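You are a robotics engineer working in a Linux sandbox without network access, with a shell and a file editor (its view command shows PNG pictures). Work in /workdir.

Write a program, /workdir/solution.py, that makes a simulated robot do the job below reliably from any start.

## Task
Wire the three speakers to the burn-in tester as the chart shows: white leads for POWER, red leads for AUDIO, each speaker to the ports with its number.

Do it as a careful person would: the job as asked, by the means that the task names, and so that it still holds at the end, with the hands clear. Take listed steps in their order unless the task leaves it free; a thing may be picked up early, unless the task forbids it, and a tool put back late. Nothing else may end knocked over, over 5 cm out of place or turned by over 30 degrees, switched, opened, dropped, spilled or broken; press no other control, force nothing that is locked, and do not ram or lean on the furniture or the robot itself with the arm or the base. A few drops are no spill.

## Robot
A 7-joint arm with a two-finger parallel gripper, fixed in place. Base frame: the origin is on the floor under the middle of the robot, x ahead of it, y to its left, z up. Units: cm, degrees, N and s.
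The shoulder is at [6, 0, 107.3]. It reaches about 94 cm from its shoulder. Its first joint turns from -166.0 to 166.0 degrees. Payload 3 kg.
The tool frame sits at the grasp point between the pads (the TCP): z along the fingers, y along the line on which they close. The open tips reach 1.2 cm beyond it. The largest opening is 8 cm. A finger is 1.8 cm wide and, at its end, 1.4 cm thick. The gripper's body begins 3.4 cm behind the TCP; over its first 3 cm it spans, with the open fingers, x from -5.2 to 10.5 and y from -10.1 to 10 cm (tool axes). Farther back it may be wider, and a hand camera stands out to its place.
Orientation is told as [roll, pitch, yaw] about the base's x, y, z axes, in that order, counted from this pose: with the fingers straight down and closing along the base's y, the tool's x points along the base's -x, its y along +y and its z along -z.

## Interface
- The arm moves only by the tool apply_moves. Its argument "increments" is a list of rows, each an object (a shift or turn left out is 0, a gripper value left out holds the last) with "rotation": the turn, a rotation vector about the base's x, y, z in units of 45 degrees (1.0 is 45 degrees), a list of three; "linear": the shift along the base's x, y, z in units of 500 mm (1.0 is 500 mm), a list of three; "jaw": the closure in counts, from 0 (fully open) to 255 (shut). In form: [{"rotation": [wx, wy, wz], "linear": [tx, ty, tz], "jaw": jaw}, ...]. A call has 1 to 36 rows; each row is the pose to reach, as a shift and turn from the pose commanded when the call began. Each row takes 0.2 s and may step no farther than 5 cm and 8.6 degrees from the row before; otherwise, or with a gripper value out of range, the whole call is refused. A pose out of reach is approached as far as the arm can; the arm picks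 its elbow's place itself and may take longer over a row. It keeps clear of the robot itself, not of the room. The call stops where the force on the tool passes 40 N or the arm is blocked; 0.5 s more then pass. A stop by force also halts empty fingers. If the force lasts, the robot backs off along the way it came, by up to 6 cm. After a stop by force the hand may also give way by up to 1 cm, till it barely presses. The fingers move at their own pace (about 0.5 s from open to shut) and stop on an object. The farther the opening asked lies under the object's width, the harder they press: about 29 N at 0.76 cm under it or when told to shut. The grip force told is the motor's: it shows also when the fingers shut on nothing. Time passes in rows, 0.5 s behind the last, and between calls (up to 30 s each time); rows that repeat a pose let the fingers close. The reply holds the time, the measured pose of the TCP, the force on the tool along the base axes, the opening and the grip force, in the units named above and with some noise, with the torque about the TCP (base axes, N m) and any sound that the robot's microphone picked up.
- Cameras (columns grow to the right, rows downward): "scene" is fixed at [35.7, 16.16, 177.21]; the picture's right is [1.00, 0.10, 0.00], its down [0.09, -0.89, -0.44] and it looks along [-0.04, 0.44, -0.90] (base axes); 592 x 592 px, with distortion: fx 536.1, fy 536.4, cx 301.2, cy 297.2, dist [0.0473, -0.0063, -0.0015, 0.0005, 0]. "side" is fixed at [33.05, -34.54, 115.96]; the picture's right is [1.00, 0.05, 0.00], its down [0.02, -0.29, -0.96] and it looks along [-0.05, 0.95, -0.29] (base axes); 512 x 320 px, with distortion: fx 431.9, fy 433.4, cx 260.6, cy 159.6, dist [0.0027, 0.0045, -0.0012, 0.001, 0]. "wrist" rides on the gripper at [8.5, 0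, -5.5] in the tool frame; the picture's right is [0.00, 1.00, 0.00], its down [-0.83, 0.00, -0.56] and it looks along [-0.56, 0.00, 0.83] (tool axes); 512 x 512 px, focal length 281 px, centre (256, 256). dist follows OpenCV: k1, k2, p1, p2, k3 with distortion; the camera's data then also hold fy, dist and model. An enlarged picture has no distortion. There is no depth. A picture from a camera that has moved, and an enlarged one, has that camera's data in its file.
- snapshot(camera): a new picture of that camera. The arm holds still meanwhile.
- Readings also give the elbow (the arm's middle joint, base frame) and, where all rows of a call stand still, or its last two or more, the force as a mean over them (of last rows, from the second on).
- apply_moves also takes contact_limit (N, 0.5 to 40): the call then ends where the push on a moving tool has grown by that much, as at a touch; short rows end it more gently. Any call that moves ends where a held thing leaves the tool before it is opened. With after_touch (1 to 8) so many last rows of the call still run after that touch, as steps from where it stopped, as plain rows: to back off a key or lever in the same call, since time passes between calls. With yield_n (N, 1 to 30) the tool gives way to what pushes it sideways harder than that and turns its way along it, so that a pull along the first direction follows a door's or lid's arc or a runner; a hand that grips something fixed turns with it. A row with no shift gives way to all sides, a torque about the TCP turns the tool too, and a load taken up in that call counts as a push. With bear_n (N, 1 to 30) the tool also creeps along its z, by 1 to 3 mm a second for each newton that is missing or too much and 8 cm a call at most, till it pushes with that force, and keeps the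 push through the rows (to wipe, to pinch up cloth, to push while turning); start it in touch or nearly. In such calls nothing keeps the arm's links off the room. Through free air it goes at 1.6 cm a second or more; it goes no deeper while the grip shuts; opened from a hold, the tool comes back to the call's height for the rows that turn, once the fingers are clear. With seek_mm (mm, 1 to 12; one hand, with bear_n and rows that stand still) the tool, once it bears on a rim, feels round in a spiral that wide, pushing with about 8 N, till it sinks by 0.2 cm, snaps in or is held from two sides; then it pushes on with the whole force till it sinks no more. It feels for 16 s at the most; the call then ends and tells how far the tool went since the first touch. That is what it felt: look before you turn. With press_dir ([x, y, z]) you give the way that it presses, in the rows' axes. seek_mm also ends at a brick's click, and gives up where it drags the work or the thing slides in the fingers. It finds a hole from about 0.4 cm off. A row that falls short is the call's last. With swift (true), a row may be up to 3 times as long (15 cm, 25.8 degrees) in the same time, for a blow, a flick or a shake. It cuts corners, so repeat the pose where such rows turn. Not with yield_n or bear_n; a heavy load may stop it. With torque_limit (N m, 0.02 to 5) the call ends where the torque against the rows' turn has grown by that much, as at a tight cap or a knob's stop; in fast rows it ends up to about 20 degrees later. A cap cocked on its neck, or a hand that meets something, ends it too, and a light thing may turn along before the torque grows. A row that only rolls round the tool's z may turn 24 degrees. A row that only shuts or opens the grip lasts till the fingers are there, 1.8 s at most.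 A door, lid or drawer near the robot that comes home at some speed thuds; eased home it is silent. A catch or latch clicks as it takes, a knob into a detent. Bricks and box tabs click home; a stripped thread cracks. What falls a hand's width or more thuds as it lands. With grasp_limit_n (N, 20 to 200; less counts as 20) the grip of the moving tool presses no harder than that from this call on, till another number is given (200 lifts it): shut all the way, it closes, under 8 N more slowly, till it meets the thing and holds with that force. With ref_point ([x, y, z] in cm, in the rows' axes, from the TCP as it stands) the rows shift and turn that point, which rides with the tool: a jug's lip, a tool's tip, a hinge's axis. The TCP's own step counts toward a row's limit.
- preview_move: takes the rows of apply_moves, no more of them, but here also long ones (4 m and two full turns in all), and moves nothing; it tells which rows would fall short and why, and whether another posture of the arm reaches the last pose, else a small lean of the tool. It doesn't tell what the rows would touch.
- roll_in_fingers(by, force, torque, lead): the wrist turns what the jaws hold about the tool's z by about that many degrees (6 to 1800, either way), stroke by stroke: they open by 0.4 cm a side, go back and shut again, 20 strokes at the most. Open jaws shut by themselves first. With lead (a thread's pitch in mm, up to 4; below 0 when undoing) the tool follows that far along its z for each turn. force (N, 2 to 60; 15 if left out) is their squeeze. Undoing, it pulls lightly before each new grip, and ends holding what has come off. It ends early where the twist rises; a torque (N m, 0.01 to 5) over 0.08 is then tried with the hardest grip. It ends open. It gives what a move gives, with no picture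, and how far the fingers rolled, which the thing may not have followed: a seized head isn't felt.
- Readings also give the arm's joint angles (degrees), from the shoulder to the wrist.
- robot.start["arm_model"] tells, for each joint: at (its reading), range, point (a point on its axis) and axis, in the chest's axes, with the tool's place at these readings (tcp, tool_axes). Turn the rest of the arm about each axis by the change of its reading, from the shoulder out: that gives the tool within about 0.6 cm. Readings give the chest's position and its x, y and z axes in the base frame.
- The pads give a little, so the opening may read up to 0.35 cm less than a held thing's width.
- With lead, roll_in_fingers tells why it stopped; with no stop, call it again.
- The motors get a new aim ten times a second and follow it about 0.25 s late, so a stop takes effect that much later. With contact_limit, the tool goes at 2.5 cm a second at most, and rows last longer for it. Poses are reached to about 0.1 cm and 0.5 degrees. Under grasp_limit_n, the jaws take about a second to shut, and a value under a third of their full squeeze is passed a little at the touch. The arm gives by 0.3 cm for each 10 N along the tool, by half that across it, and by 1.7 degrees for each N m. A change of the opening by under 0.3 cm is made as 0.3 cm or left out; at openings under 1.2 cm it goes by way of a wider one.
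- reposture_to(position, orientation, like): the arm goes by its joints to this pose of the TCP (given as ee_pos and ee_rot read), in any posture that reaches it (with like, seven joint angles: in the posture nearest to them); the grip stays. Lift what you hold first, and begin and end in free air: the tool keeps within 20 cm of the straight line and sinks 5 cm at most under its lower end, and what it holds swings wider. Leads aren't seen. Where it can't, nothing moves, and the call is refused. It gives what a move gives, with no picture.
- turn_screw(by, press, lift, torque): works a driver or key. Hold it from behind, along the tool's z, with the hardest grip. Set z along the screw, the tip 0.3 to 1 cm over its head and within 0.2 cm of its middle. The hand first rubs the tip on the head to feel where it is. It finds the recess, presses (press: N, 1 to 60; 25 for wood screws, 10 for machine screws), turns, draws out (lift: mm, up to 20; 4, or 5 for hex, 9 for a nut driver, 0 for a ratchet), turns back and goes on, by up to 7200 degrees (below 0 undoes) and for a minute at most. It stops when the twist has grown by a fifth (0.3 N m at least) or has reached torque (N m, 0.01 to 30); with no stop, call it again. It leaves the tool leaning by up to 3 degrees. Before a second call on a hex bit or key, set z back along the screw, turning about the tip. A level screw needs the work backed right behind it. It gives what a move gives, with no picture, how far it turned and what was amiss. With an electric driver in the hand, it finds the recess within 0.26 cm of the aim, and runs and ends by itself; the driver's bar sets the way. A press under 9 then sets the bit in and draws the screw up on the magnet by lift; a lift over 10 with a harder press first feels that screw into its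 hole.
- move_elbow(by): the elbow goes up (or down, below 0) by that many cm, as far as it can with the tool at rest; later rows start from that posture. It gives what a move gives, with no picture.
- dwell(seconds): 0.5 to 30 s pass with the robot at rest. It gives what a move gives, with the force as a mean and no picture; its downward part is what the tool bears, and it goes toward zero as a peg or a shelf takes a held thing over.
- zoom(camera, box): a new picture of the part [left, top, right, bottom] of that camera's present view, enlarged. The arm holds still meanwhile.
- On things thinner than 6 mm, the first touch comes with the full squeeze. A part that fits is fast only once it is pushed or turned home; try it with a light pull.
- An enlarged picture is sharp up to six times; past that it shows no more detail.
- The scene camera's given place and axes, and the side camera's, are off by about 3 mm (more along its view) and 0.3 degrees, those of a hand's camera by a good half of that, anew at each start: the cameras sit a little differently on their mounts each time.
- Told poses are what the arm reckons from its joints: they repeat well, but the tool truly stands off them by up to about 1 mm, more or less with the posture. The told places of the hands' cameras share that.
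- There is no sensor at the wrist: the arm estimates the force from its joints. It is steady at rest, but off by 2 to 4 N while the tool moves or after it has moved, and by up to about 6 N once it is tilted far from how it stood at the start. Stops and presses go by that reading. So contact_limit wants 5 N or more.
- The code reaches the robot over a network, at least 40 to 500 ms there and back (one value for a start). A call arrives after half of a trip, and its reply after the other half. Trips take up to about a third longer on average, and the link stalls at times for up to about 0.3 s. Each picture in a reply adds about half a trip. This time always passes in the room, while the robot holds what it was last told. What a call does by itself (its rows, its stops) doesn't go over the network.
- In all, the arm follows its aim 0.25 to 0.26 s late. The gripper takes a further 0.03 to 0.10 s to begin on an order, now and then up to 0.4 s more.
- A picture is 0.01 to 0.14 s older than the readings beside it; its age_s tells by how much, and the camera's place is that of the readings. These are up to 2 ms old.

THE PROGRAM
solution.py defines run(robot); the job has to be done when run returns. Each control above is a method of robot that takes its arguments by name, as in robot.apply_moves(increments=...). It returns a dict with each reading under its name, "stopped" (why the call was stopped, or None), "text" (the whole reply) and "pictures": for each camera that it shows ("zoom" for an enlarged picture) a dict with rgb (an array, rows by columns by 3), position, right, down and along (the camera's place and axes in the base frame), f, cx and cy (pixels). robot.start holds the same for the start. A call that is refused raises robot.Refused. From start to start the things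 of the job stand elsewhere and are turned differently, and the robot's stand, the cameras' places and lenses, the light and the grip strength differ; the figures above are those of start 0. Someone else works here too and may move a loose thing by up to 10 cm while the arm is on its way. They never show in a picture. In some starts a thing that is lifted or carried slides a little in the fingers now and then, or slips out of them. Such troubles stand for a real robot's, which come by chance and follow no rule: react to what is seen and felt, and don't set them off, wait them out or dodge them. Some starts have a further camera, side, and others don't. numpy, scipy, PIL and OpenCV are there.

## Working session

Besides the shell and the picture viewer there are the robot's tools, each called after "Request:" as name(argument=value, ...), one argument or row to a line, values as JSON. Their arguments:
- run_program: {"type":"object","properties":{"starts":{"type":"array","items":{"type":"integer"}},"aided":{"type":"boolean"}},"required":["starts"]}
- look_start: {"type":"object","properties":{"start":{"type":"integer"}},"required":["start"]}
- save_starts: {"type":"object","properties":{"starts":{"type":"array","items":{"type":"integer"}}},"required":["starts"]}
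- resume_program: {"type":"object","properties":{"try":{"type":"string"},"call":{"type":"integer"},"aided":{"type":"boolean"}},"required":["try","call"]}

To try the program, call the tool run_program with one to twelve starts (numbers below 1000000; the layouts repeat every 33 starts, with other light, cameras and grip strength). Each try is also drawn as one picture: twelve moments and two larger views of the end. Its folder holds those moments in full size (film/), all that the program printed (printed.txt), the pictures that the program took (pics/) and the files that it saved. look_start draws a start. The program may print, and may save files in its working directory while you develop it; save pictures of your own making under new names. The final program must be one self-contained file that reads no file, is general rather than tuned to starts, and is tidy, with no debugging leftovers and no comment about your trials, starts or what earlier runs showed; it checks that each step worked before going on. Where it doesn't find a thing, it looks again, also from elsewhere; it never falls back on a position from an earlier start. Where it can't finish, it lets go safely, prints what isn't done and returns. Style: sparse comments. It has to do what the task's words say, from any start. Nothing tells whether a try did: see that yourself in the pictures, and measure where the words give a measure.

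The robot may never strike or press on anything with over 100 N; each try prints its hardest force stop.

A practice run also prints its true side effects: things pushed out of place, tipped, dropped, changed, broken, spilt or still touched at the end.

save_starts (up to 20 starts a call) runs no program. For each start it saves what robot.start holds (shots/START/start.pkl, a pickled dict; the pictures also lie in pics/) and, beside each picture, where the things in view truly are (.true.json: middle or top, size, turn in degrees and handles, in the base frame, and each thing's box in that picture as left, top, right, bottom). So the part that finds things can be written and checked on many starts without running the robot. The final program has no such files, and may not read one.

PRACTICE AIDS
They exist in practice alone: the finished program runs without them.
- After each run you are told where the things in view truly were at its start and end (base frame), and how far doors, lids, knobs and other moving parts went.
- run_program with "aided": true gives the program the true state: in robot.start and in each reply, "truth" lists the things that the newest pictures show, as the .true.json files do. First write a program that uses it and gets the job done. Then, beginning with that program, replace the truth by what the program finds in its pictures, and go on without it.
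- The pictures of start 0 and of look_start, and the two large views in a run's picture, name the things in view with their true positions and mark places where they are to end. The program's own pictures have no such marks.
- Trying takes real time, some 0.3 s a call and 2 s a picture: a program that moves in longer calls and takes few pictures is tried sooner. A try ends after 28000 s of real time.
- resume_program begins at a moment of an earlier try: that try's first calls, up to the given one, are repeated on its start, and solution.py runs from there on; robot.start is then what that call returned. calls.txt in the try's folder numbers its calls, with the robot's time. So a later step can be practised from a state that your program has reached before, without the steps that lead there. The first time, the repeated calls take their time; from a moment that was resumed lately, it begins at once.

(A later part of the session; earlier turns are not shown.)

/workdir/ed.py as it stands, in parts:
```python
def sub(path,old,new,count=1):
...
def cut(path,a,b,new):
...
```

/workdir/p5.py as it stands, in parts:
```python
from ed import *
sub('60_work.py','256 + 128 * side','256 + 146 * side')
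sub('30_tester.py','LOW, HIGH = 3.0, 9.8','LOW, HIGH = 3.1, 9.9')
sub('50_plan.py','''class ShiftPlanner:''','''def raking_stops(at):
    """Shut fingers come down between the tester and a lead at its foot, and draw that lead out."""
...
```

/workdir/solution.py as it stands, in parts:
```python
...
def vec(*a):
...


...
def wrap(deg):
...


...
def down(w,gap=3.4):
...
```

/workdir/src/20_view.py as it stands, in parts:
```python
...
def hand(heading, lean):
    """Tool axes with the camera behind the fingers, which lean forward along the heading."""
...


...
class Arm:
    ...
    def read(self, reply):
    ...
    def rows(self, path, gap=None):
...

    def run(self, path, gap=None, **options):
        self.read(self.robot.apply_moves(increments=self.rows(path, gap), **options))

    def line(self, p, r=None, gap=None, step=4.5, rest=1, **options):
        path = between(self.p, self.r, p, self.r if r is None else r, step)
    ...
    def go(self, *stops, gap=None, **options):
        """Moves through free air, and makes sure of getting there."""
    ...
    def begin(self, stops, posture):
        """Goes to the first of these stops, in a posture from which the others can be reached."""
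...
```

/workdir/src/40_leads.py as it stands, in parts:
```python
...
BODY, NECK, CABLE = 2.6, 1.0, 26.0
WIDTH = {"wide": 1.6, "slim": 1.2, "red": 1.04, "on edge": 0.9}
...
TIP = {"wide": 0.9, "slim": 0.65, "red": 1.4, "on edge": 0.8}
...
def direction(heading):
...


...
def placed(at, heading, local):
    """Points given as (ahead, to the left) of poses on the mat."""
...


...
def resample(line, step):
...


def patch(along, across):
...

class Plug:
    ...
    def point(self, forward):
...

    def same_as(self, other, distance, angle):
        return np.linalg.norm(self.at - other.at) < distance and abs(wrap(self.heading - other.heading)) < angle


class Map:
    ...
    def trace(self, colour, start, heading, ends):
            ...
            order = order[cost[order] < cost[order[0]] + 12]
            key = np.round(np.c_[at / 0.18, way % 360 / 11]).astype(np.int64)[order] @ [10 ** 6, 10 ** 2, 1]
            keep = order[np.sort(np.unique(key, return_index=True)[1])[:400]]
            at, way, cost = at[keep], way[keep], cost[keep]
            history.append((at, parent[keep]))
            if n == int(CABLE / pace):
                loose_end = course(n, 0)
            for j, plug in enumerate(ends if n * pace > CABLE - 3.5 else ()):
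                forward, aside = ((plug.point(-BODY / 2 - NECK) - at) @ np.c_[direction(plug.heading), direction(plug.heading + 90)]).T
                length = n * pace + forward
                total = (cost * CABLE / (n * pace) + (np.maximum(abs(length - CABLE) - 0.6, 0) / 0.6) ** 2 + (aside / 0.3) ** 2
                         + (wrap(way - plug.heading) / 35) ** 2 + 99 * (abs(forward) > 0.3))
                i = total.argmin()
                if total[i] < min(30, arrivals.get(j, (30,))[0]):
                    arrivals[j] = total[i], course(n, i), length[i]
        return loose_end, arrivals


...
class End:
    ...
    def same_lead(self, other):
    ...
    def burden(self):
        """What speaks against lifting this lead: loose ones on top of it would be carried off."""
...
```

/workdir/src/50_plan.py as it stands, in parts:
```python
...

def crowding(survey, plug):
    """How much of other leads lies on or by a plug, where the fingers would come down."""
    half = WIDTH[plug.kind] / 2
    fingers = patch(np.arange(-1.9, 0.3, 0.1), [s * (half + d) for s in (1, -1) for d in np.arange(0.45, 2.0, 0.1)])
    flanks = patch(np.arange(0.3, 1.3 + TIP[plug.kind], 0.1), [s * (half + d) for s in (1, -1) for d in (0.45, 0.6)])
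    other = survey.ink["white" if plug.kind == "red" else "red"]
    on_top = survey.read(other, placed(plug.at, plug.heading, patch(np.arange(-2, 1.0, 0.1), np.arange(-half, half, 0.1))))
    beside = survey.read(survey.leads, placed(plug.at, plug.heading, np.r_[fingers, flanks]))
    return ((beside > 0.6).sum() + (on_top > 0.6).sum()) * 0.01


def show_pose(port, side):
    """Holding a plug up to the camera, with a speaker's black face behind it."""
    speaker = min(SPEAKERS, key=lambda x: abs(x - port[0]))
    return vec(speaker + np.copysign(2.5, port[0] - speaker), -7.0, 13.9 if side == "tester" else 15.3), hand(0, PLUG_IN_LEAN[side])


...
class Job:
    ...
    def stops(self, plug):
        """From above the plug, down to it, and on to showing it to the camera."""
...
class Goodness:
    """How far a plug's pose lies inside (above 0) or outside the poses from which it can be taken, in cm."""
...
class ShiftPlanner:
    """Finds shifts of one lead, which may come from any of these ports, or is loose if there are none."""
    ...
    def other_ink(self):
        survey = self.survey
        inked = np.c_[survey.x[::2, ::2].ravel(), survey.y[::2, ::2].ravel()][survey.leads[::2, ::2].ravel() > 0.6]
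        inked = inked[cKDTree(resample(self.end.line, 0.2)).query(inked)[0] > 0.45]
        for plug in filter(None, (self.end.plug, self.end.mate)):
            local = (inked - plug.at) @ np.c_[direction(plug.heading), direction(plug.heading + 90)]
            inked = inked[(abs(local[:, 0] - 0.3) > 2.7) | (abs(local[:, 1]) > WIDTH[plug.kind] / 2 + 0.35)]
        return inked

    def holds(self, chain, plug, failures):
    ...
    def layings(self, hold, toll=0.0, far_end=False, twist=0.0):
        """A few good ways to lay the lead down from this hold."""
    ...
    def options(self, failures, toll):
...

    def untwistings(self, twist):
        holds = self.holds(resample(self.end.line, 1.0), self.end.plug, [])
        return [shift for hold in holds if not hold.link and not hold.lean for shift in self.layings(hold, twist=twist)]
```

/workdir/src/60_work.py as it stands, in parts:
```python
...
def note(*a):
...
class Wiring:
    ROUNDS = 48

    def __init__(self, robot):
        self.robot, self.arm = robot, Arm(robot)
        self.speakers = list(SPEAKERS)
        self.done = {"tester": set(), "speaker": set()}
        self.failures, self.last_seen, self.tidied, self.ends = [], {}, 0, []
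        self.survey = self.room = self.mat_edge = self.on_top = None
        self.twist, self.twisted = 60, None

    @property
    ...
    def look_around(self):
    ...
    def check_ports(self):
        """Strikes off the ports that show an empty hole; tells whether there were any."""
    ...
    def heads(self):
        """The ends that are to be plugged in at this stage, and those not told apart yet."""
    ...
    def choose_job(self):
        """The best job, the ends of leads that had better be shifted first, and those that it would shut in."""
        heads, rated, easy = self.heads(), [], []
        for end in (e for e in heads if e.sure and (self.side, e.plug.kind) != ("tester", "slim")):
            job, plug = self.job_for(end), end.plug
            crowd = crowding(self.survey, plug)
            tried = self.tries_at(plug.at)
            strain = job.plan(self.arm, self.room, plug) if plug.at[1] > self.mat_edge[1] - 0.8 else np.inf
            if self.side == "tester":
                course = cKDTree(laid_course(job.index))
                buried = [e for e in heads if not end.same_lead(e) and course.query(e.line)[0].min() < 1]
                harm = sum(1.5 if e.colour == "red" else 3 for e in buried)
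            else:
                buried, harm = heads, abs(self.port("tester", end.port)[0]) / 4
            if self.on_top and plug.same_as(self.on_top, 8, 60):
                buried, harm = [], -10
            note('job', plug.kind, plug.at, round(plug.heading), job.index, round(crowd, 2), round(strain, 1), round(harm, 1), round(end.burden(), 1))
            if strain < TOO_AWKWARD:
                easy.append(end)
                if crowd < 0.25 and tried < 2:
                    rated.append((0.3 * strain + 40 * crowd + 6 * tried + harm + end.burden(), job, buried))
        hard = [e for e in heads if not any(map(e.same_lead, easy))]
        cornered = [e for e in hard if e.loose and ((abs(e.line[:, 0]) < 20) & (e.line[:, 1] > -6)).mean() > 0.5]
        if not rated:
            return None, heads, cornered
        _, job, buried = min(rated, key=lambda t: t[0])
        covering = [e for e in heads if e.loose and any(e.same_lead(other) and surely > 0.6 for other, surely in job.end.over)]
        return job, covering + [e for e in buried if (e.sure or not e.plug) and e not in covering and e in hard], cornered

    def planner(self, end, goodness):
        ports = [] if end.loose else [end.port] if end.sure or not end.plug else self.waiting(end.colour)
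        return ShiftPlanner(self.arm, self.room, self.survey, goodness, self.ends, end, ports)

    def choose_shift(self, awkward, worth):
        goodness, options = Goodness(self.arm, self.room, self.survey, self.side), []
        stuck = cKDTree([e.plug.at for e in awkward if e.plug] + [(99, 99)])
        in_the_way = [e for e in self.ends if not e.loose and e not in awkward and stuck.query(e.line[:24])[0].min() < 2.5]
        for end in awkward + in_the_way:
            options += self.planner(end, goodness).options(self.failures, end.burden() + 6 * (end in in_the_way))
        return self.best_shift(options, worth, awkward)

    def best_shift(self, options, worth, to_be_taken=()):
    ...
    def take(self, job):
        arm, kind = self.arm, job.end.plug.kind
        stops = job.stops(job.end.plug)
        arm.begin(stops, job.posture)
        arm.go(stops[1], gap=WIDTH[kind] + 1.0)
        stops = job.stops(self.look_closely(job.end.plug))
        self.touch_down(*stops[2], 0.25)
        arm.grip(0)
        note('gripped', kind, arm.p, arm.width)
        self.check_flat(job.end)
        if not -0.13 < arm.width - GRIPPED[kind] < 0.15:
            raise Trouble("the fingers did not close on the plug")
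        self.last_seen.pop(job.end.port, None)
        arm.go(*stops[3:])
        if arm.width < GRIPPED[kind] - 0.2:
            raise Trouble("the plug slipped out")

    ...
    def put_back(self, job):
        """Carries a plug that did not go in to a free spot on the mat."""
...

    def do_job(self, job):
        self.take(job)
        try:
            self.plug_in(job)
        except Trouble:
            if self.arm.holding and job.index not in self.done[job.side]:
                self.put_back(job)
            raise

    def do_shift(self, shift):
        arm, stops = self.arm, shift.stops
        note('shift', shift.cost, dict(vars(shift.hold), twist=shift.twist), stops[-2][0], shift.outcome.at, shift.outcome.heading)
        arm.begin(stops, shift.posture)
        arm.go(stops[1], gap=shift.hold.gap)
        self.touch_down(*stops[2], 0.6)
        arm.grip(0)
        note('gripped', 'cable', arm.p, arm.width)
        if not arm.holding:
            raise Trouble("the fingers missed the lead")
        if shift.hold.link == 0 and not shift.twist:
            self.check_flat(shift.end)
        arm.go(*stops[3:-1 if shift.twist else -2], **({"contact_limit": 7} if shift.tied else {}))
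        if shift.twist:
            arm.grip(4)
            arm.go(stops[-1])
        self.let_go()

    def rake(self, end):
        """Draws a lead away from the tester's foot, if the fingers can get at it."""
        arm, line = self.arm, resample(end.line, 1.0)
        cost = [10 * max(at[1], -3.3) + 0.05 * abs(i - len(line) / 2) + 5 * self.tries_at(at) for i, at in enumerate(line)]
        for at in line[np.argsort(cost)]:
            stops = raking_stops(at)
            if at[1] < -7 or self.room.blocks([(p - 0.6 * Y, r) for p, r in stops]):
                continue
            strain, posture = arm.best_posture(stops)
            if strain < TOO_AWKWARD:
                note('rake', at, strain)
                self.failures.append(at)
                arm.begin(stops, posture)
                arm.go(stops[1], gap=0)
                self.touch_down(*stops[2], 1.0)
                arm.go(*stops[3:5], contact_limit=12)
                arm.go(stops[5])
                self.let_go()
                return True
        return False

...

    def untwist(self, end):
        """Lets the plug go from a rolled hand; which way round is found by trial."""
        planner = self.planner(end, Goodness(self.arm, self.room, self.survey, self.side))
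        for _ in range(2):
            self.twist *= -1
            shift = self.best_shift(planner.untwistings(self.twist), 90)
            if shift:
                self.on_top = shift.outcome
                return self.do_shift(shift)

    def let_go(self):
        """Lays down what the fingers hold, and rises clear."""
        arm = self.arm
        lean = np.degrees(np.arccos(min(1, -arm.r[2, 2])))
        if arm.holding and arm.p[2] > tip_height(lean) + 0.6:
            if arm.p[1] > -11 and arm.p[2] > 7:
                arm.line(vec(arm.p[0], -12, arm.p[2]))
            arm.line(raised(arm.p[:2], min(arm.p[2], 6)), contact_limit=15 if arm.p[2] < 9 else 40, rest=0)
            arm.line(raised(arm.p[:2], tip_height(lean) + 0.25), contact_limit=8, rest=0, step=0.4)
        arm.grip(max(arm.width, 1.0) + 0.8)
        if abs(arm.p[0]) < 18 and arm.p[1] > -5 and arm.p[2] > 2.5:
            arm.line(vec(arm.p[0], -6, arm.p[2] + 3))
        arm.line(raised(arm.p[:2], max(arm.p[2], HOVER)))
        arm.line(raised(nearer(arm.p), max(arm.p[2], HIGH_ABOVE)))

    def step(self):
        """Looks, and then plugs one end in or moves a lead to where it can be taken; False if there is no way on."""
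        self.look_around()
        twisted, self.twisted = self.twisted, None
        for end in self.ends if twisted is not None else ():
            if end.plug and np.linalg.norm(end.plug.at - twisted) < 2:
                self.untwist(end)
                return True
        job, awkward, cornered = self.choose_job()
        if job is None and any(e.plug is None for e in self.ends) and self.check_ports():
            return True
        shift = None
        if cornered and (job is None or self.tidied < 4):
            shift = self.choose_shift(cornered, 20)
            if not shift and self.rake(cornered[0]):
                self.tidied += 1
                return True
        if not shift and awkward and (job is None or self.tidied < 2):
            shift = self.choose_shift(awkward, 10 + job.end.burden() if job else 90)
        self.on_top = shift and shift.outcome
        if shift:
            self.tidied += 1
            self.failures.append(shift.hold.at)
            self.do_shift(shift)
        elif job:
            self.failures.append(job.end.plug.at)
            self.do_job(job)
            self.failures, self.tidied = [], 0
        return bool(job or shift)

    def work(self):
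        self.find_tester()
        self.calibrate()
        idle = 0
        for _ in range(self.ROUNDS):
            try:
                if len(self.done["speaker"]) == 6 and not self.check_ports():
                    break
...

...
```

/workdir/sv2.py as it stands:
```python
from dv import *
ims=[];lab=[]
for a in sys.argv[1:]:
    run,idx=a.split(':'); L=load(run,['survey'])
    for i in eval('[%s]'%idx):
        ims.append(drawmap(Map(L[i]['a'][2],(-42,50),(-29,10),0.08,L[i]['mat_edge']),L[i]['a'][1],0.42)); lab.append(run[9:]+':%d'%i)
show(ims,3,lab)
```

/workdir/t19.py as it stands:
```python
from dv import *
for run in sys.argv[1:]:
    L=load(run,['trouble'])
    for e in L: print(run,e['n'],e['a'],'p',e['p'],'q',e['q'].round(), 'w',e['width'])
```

```bash
cd /workdir; python3 t19.py 034_start167 034_start174 | cut -c1-60,200-400;  python3 t21.py 034_start167 8 10; python3 t21.py 034_start174 2 9; python3 sv2.py 034_start167:6,9,10 034_start174:2,4,7
```

```text
034_start167 140 ['the plug is no longer where it was seen',
034_start167 150 ['the fingers came down on something', "stool got"] p [ 19.35 -10.57   1.85] q [ -3.  46.  44. 121. -57.  36. -20.] w 1.48
034_start167 194 ['the arm did not get where it was sent', 'sured one'] p [ 20.77 -13.52  27.75] q [-24. -13.  68. 135.  -0.  42.  57.] w 0.86
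034_start167 387 ['the fingers missed the lead', None] p [ 2
034_start167 403 ['the arm did not get where it was sent', " tool got"] p [ 20.78 -13.4    7.77] q [ 99.  37. -54. 130.  52.  39.  82.] w 0.31
034_start174 60 ['the fingers came down on something', "stopl got"] p [-26.14  -2.76   2.76] q [ 80.  69.   8.  62.  24.  29. -61.] w 3.81
034_start174 87 ['the fingers came down on something', "stopl got"] p [  3.51 -19.13   1.83] q [ -7.  75.  60. 127. -72.  29. -40.] w 2.58
034_start174 151 ['the fingers came down on something', "stool got"] p [  3.51 -19.07   1.82] q [ -4.  70.  57. 128. -66.  24. -42.] w 2.41
034_start174 163 ['the fingers came down on something', "stool got"] p [  3.42 -19.18   1.81] q [ -3.  70.  57. 128. -68.  23. -39.] w 2.62

#8 s1@[-28. -13.]/70:30 s2@[-19. -23.]/96:30 s0@[-34. -14.]/77:30 r@[ -1. -21.]/97:30 r@[ 30. -19.]/-88:30 r5@[ 35. -14.]/-87:28 r@[ 21. -13.]/-101:30 r@[ -8. -11.]/82:30 J(r4 cr0.00 st7 b0) J(r4 cr0.00 st7 b0) J(r4 cr0.00 st5 b3) J(r4 cr0.16 st6 b3) 
#9 s2@[-19. -23.]/97:30 s0@[-33. -14.]/77:30 s1@[-28. -13.]/70:30 r4@[ 27. -18.]/-85:30 r@[ 21. -13.]/-101:30 r5@[ 35. -14.]/-87:30 r@[ -9. -11.]/84:30 J(r3 cr0.00 st7 b6) J(r3 cr0.72 stinf b6) trouble ['the arm did not get where it was sent', 'stopped in row 14: the force on the tool passed its limit at 54 N (the readings are from after the stop); the commanded pose is now the measured one'] 
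#10 s1@[-28. -13.]/70:30 s2@[-19. -23.]/98:30 s0@[-33. -14.]/77:30 r@[ 20. -10.]/-9:0 r@[ 13. -17.]/-14:30 r4@[ 27. -18.]/-88:22 r@[ 22. -12.]/5:22 ?5@/:0 J(r3 cr0.15 st17 b0) J(r3 cr1.99 st7 b0) 
#2 w@[-34. -17.]/85:30 w@[-26. -20.]/84:30 w@[-26.  -3.]/78:30 s@[ -3. -19.]/-95:30 s@[  4. -23.]/-96:30 s@[ 4. -8.]/-101:30 r@[ 37. -20.]/-115:30 r@[  7. -15.]/101:30 r@[ 15. -19.]/107:30 r5@[ 32. -16.]/-77:30 r@[ 44. -11.]/-80:30 J(w0 cr0.00 st3 b0) J(w0 cr0.00 st2 b0) J(w0 cr0.00 stinf b0) J(r4 cr0.00 st16 b9) J(r4 cr0.00 st9 b9) J(r4 cr0.00 st8 b14) J(r4 cr0.00 stinf b14) SH(c5 l0 at[-26.  -3.]>[-20. -13.]/90) trouble ['the fingers came down on something', "stopped in row 3: the force on the tool changed by as much as was asked; the commanded pose now lies on the row's line, as far along as the tool got"] 
#3 w@[-34. -17.]/85:30 w@[-26. -21.]/83:30 w@[-26.  -3.]/78:30 s@[ -3. -19.]/-95:30 s@[  4. -23.]/-96:30 s@[ 4. -8.]/-101:30 r@[ 37. -19.]/-115:30 r@[  7. -15.]/101:30 r@[ 15. -19.]/107:30 r5@[ 32. -16.]/-76:30 r@[ 45. -11.]/-80:30 J(w0 cr0.00 st3 b0) J(w0 cr0.00 st2 b0) J(w0 cr0.00 stinf b0) J(r4 cr0.00 st16 b8) J(r4 cr0.00 st9 b8) J(r4 cr0.00 st9 b15) J(r4 cr0.00 stinf b15) SH(c8 l6 at[-20.  -4.]>[  2. -19.]/105) 
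#4 w@[  3. -19.]/94:30 w@[-34. -17.]/85:30 w@[-27. -20.]/84:30 s@[ -3. -19.]/-95:30 s@[  4. -23.]/-96:30 s@[ 33. -17.]/-89:30 r@[  7. -14.]/96:30 r@[ 37. -20.]/-115:30 r@[ 15. -19.]/107:30 r5@[ 32. -16.]/-78:29 r@[ 45. -11.]/-80:30 J(w0 cr0.00 st5 b0) J(w0 cr0.00 st3 b0) J(w0 cr0.00 st2 b0) J(r4 cr0.00 st6 b16) J(r4 cr0.00 st16 b16) J(r4 cr0.89 st9 b29) J(r4 cr0.00 stinf b29) trouble ['the fingers came down on something', "stopped in row 3: the force on the tool changed by as much as was asked; the commanded pose now lies on the row's line, as far along as the tool got"] 
#5 w@[  3. -19.]/94:30 w@[-34. -17.]/85:30 w@[-26. -20.]/84:30 s@[ -3. -19.]/-95:30 s@[  4. -23.]/-96:30 s@[ 33. -17.]/-90:30 r@[  7. -14.]/96:30 r@[ 37. -20.]/-115:30 r@[ 15. -19.]/108:30 r5@[ 32. -16.]/-79:30 r@[ 44. -11.]/-80:30 J(w0 cr0.00 st5 b0) J(w0 cr0.00 st3 b0) J(w0 cr0.00 st2 b0) J(r4 cr0.00 st6 b18) J(r4 cr0.00 st16 b18) J(r4 cr0.85 st10 b29) J(r4 cr0.00 stinf b29) 
#6 w@[  3. -19.]/94:30 w@[-27. -20.]/84:30 s@[  4. -23.]/-96:30 s0@[-32. -14.]/63:30 s@[ 33. -17.]/-90:30 r@[  7. -14.]/97:30 r@[ 37. -20.]/-115:30 r@[ 15. -19.]/108:30 r@[ 45. -11.]/-80:30 r5@[ 32. -16.]/-78:29 J(w1 cr0.00 st4 b0) J(w1 cr0.00 st2 b0) J(r4 cr0.00 st7 b17) J(r4 cr0.00 st16 b17) J(r4 cr0.85 st10 b28) J(r4 cr0.00 stinf b28) 
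#7 w@[  3. -19.]/94:30 s0@[-32. -14.]/63:30 s1@[-26. -19.]/80:30 s@[ 33. -17.]/-89:30 r@[  7. -14.]/96:30 r@[ 37. -20.]/-115:30 r@[ 15. -19.]/108:30 r5@[ 32. -16.]/-78:30 r@[ 45. -11.]/-80:30 J(w2 cr0.00 st4 b0) J(r4 cr0.00 st7 b18) J(r4 cr0.00 st16 b18) J(r4 cr0.84 st10 b28) J(r4 cr0.00 stinf b28) trouble ['the fingers came down on something', "stopped in row 2: the force on the tool changed by as much as was asked; the commanded pose now lies on the row's line, as far along as the tool got"] 
#8 s0@[-32. -14.]/63:30 s1@[-26. -19.]/81:30 s@[ 33. -17.]/-89:30 w@[  3. -19.]/92:30 r@[  7. -14.]/96:30 r@[ 37. -20.]/-115:30 r@[ 45. -11.]/-80:30 r5@[ 32. -16.]/-78:30 r@[ 15. -19.]/107:30 J(w2 cr0.00 st3 b0) J(r4 cr0.00 st6 b21) J(r4 cr0.00 st16 b21) J(r4 cr0.00 stinf b30) J(r4 cr0.49 st8 b30) trouble ['the fingers came down on something', "stopped in row 4: the force on the tool changed by as much as was asked; the commanded pose now lies on the row's line, as far along as the tool got"] 
#9 s0@[-32. -14.]/63:30 s@[ 33. -17.]/-88:30 s1@[-26. -19.]/81:30 w@[  3. -19.]/92:30 r@[  7. -14.]/97:30 r@[ 37. -19.]/-115:30 r@[ 15. -19.]/107:30 r5@[ 31. -16.]/-77:30 r@[ 44. -11.]/-80:30 J(w2 cr0.00 st4 b0) J(r4 cr0.00 st7 b21) J(r4 cr0.00 st16 b21) J(r4 cr0.50 st9 b30) J(r4 cr0.00 stinf b30) SH(c2 l4 at[  7. -19.]>[  0. -19.]/105) 
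```

View /workdir/v/a.png

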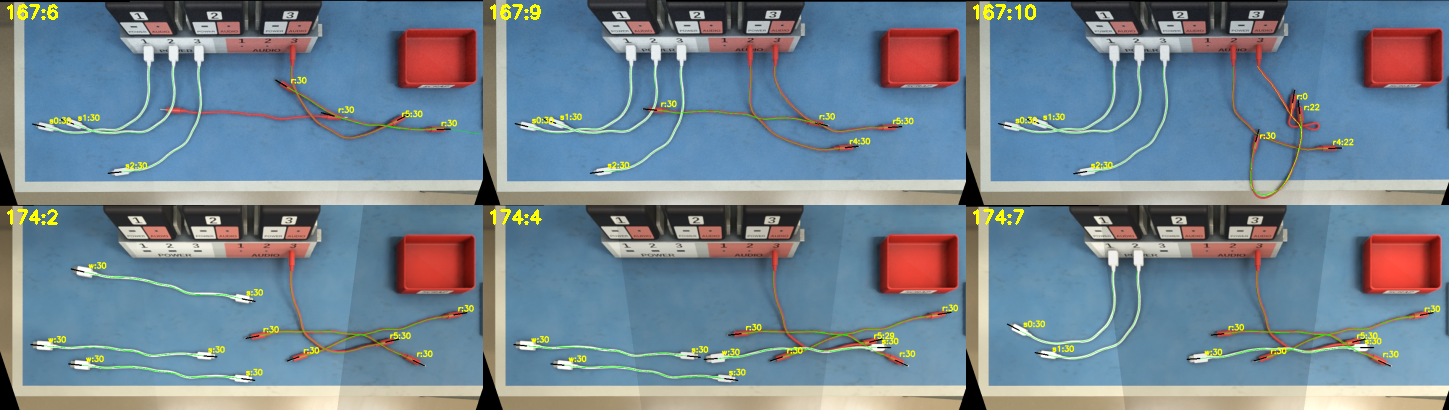

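```bash
cd /workdir; PYTHONPATH=. python3 - <<'E'
from ed import *
cut('50_plan.py','def crowding(','def show_pose','''def crowding(survey, end, ends, side):
    """How much of other leads lies on or by a plug, where the fingers or the hand's camera would come down."""
    plug, half = end.plug, WIDTH[end.plug.kind] / 2
    fingers = patch(np.arange(-1.9, 0.3, 0.1), [s * (half + d) for s in (1, -1) for d in np.arange(0.45, 2.0, 0.1)])
    flanks = patch(np.arange(0.3, 1.3 + TIP[plug.kind], 0.1), [s * (half + d) for s in (1, -1) for d in (0.45, 0.6)])
    other = survey.ink["white" if plug.kind == "red" else "red"]
    on_top = survey.read(other, placed(plug.at, plug.heading, patch(np.arange(-2, 1.0, 0.1), np.arange(-half, half, 0.1))))
    beside = survey.read(survey.leads, placed(plug.at, plug.heading, np.r_[fingers, flanks]))
    count = (beside > 0.6).sum() + (on_top > 0.6).sum()
    for stranger in (e for e in ends if e.plug and not end.same_lead(e)):
        ahead, left = plug.local(resample(stranger.line, 0.05)).T
        count += ((abs(ahead + 0.8) < 1.1) & (abs(left) < half + 0.5)).sum()
        count += 30 * (side == "tester" and np.linalg.norm(stranger.plug.at - plug.point(-12)) < 2.3)
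    return count * 0.01


''')
sub('40_leads.py','''    def same_as(self, other''','''    def local(self, points):
        """Points on the mat as (ahead, to the left) of the plug."""
        return (points - self.at) @ np.c_[direction(self.heading), direction(self.heading + 90)]

    def same_as(self, other''')
sub('40_leads.py','''                forward, aside = ((plug.point(-BODY / 2 - NECK) - at) @ np.c_[direction(plug.heading), direction(plug.heading + 90)]).T
''','''                forward, aside = (vec(-BODY / 2 - NECK, 0) - plug.local(at)).T
''')
sub('50_plan.py','''            local = (inked - plug.at) @ np.c_[direction(plug.heading), direction(plug.heading + 90)]
            inked = inked[(abs(local[:, 0] - 0.3) > 2.7) | (abs(local[:, 1]) > WIDTH[plug.kind] / 2 + 0.35)]
        return inked
''','''            ahead, left = plug.local(inked).T
            inked = inked[(abs(ahead - 0.3) > 2.7) | (abs(left) > WIDTH[plug.kind] / 2 + 0.35)]
        return inked

    def shun(self, plug, weight, radius):
        """Counts against the shapes that leave the plug about like this one."""
        apart = np.hypot(np.linalg.norm(self.shapes[:, 0] - plug.at, axis=1), wrap(self.headings - plug.heading) / 8)
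        self.clutter += weight * np.exp(-(apart / radius) ** 2)
''')
cut('50_plan.py','    def untwistings',None,'''    def untwistings(self, failures, twist):
        """Shifts by the cable, which leave the plug free to roll, or by the plug from a rolled hand."""
        holds = self.holds(resample(self.end.line, 1.0), self.end.plug, failures)
        return [shift for hold in holds if (hold.link == hold.lean == 0 if twist else hold.link)
                for shift in self.layings(hold, twist=twist)]
''')
sub('60_work.py','ROUNDS = 48','ROUNDS = 80')
sub('60_work.py','''        self.twist, self.twisted = 60, None
''','''        self.aims, self.on_edge, self.twisted, self.twists = [], [], None, itertools.cycle((0, 60, 0, -60))
''')
sub('60_work.py','crowd = crowding(self.survey, plug)','crowd = crowding(self.survey, end, self.ends, self.side)')
sub('60_work.py','''        return ShiftPlanner(self.arm, self.room, self.survey, goodness, self.ends, end, ports)
''','''        planner = ShiftPlanner(self.arm, self.room, self.survey, goodness, self.ends, end, ports)
        for plug in [e.plug for e in self.on_edge if e.port in ports][-4:]:
            planner.shun(plug, 14, 20)
        for aim in self.aims:
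            planner.shun(aim, 4, 4)
        if end.plug:
            planner.shun(end.plug, 12, 4)
        return planner
''')
sub('60_work.py','''        for end in awkward + in_the_way:
            options += self.planner(end, goodness).options(self.failures, end.burden() + 6 * (end in in_the_way))
''','''        lost = {e.colour for e in awkward if not e.plug}  # a plug out of sight leaves all of its colour in doubt
        for end in awkward + in_the_way:
            toll = end.burden() + 6 * (end in in_the_way) + 8 * (end.plug is not None and end.colour in lost)
            options += self.planner(end, goodness).options(self.failures, toll)
''')
sub('60_work.py','''        arm.go(*stops[3:])
''','''        tied = [e for e in self.ends if e.port is not None and e is not job.end]
        near = any(np.linalg.norm(e.line - job.end.plug.at, axis=1).min() < 3 for e in tied)
        under = any(other in tied and surely > 0.3 for other, surely in job.end.over)
        note('carry', near, under)
        arm.go(*stops[3:], **({"contact_limit": 14} if near or under else {}))
''')
cut('60_work.py','    def untwist(self, end):','    def let_go','''    def untwist(self, end):
        """The waves in a cable stand its plug on edge in some courses, so it is laid another way."""
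        self.on_edge.append(end)
        planner = self.planner(end, Goodness(self.arm, self.room, self.survey, self.side))
        for twist in itertools.islice(self.twists, 4):
            shift = self.best_shift(planner.untwistings(self.failures, twist), 90, [end] * (end in self.heads()))
            if shift:
                return shift

''')
cut('60_work.py','    def step(self):','    def work','''    def choose(self):
        """The next thing to do, as a method and what it works on; None if there is no way on."""
        twisted, self.twisted = self.twisted, None
        for end in self.ends if twisted is not None else ():
            shift = end.plug and np.linalg.norm(end.plug.at - twisted) < 2 and self.untwist(end)
            if shift:
                return self.do_shift, shift
        job, awkward, cornered = self.choose_job()
        if job is None and any(e.plug is None for e in self.ends) and self.check_ports():
            return self.choose_afresh()
''')
E
grep -n "def step" -A32 solution.py | head -40 >/dev/null; PYTHONPATH=. python3 - <<'E'
from ed import *
cut('60_work.py','    def choose(self):','    def work','''    def step(self):
        """Looks, and then plugs one end in or moves a lead to where it can be taken; False if there is no way on."""
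        self.look_around()
        twisted, self.twisted = self.twisted, None
        for end in self.ends if twisted is not None else ():
            shift = end.plug and np.linalg.norm(end.plug.at - twisted) < 2 and self.untwist(end)
            if shift:
                self.do_shift(shift)
                return True
        job, awkward, cornered = self.choose_job()
        if job is None and any(e.plug is None for e in self.ends) and self.check_ports():
            return True
        shift = None
        if cornered and (job is None or self.tidied < 4):
            shift = self.choose_shift(cornered, 20)
            if not shift and self.rake(cornered[0]):
                return True
        if not shift and awkward and (job is None or self.tidied < 2):
            shift = self.choose_shift(awkward, 10 + job.end.burden() if job else 90)
        if shift:
            self.do_shift(shift)
        elif job:
            self.do_job(job)
        return bool(job or shift)

''')
sub('60_work.py','''    def do_job(self, job):
        self.take(job)
''','''    def do_job(self, job):
        self.failures.append(job.end.plug.at)
        self.on_top = None
        self.take(job)
''')
sub('60_work.py','''                self.put_back(job)
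            raise
''','''                self.put_back(job)
            raise
        self.failures, self.aims, self.tidied = [], [], 0
''')
sub('60_work.py','''        arm.begin(stops, shift.posture)
''','''        self.failures.append(shift.hold.at)
        self.on_top, self.tidied = shift.outcome, self.tidied + 1
        arm.begin(stops, shift.posture)
''')
sub('60_work.py','''        arm.go(*stops[3:-1 if shift.twist else -2]''','''        self.aims.append(shift.outcome)
        arm.go(*stops[3:-1 if shift.twist else -2]''')
sub('60_work.py','''                self.failures.append(at)
''','''                self.failures.append(at)
                self.tidied += 1
''')
sub('20_view.py','''        self.read(self.robot.apply_moves(increments=self.rows(path, gap), **options))
''','''        self.read(self.robot.apply_moves(increments=self.rows(path, gap), **options))
        if self.stopped and 'passed its limit' in self.stopped: note('FORCE', self.p, self.width, self.force, self.stopped[:70])
''')
E
./build.sh; cat lg.py; python3 mkres.py 034_start179 13; ./build.sh res.py
```

```text
import sys,pickle,numpy as np,os
from dv import Plug
run=sys.argv[1]; lo,hi=(int(sys.argv[2]),int(sys.argv[3])) if len(sys.argv)>3 else (0,99)
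f=open('/workdir/runs/'+run+'/log.pkl','rb'); s=-1; out=''
def v(x): return ','.join('%.0f'%a for a in np.ravel(x)[:2])
while True:
    try: e=pickle.load(f)
    except EOFError: break
    t,a=e['tag'],e['a']
    if t=='survey': s+=1
    if not lo<=s<=hi: continue
    if t=='survey': out+='|%d '%s
    elif t=='job' and os.environ.get('J'): out+='job(%s %s h%d i%d c%.1f s%.0f h%.0f b%.0f) '%(a[0][0],v(a[1]),*a[2:8])
    elif t=='gripped': out+='%s@%s:%.2f '%(a[0][0],v(a[1]),a[2])
    elif t=='pushed': out+='%s%d %s '%(a[1][0].upper(),a[2],a[3])
    elif t=='shift': h=a[1]; out+='SH(c%.0f l%s>%s/%.0f) '%(a[0],str(h['link'])+('tw%d'%h['twist'] if h.get('twist') else ''),v(a[3]),a[4])
    elif t=='trouble': out+='!%s '%' '.join(a[0].split()[1:5])
    elif t in('retry','regrip','stuck','refused','put back','rake'): out+=t+' '
    elif t=='port' and a[3]>0.6: out+='port%s%d:%.2f '%(a[1][0],a[2],a[3])
print(run,out[:3000])
resume at ['419', '605.6', 's', 'reposture_to'] t 606.0
```

```bash
cd /workdir && ls && cat build.sh && wc -l src/*.py && cat res.py | head -50
```

```text
base.py
build.sh
cross.pkl
dbg.py
dev.py
dv.py
e1.py
e10.py
e11.py
e12.py
e13.py
e14.py
e15.py
e16.py
e2.py
e3.py
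e4.py
e5.py
e6.py
e7.py
e8.py
e9.py
ed.py
exp.py
frames.pkl
keep_015.py
kin.py
lay.py
lg.py
lg.sh
lgs.sh
m1.py
m2.py
m3.py
m4.py
mkres.py
mont.py
ov.py
p1.py
p2.py
p3.py
p4.py
p5.py
pf.sh
pics
pp.py
pq.py
res.py
runs
shots
solution.py
src
start0
sv.py
sv2.py
sv3.py
t1.py
t10.py
t11.py
t12.py
t13.py
t14.py
t15.py
t16.py
t17.py
t18.py
t19.py
t2.py
t20.py
t21.py
t3.py
t4.py
t5.py
t6.py
t7.py
t8.py
t9.py
v
w32.pkl
x1.py
x2.py
x3.py
x4.py
x5.py
x6.py
#!/bin/sh
cd /workdir; cat src/*.py dbg.py "$@" > solution.py; python3 -c "import ast;ast.parse(open('/workdir/solution.py').read())"
  122 src/10_arm.py
  223 src/20_view.py
   65 src/30_tester.py
  323 src/40_leads.py
  344 src/50_plan.py
  496 src/60_work.py
 1573 total

S={'origin': [74.44576692057383, 24.082021121029076, 74.02864269105446], 'axes': [[0.003406739565534494, 0.9999941970459292, 0.0], [-0.9999941970459292, 0.0034067395655344936, 0.0], [0.0, 0.0, 1.0]], 'done': {'tester': [0, 1, 2, 3, 4, 5], 'speaker': [0, 3, 4, 5]}, 'mat': [-37.92000000000009, -24.200000000000102], 'shift': [-0.035865103688958705, 0.18839190035767375, -0.09533252286826704], 'model': {'range': [[-164.0, 164.0], [-99.0, 99.0], [-164.0, 164.0], [6.0, 174.0], [-164.0, 164.0], [-33.0, 179.0], [-209.0, 119.0]], 'point': [[6.0, 0.0, 0.0], [6.0, 0.0, 0.0], [1.55, -12.54, 28.66], [3.95, -5.45, 32.14], [16.48, 31.01, 24.66], [16.48, 31.01, 24.66], [19.34, 39.33, 13.95]]}}
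class Fake:
    def __init__(s,robot): s.r=robot; s.start=dict(robot.start,arm_model=S['model'],pictures=robot.snapshot(camera='wrist')['pictures'])
    def __getattr__(s,k): return getattr(s.r,k)
def resumed(robot):
    w=_W[0]=Wiring(Fake(robot)); a=w.arm; a.origin,a.axes,a.mount_shift=np.array(S['origin']),np.array(S['axes']),np.array(S['shift']); a.read(a.reply)
    w.done={k:set(v) for k,v in S['done'].items()}; w.mat_edge=np.array(S['mat']); w.find_tester=w.calibrate=lambda:None
    return w
def run(robot):
    w=resumed(robot); w.ROUNDS=globals().get('NR',20)
    try: w.work(); print('DONE',sum(map(len,w.done.values())))
    except Exception:
        import traceback; print(traceback.format_exc()[-600:])
```

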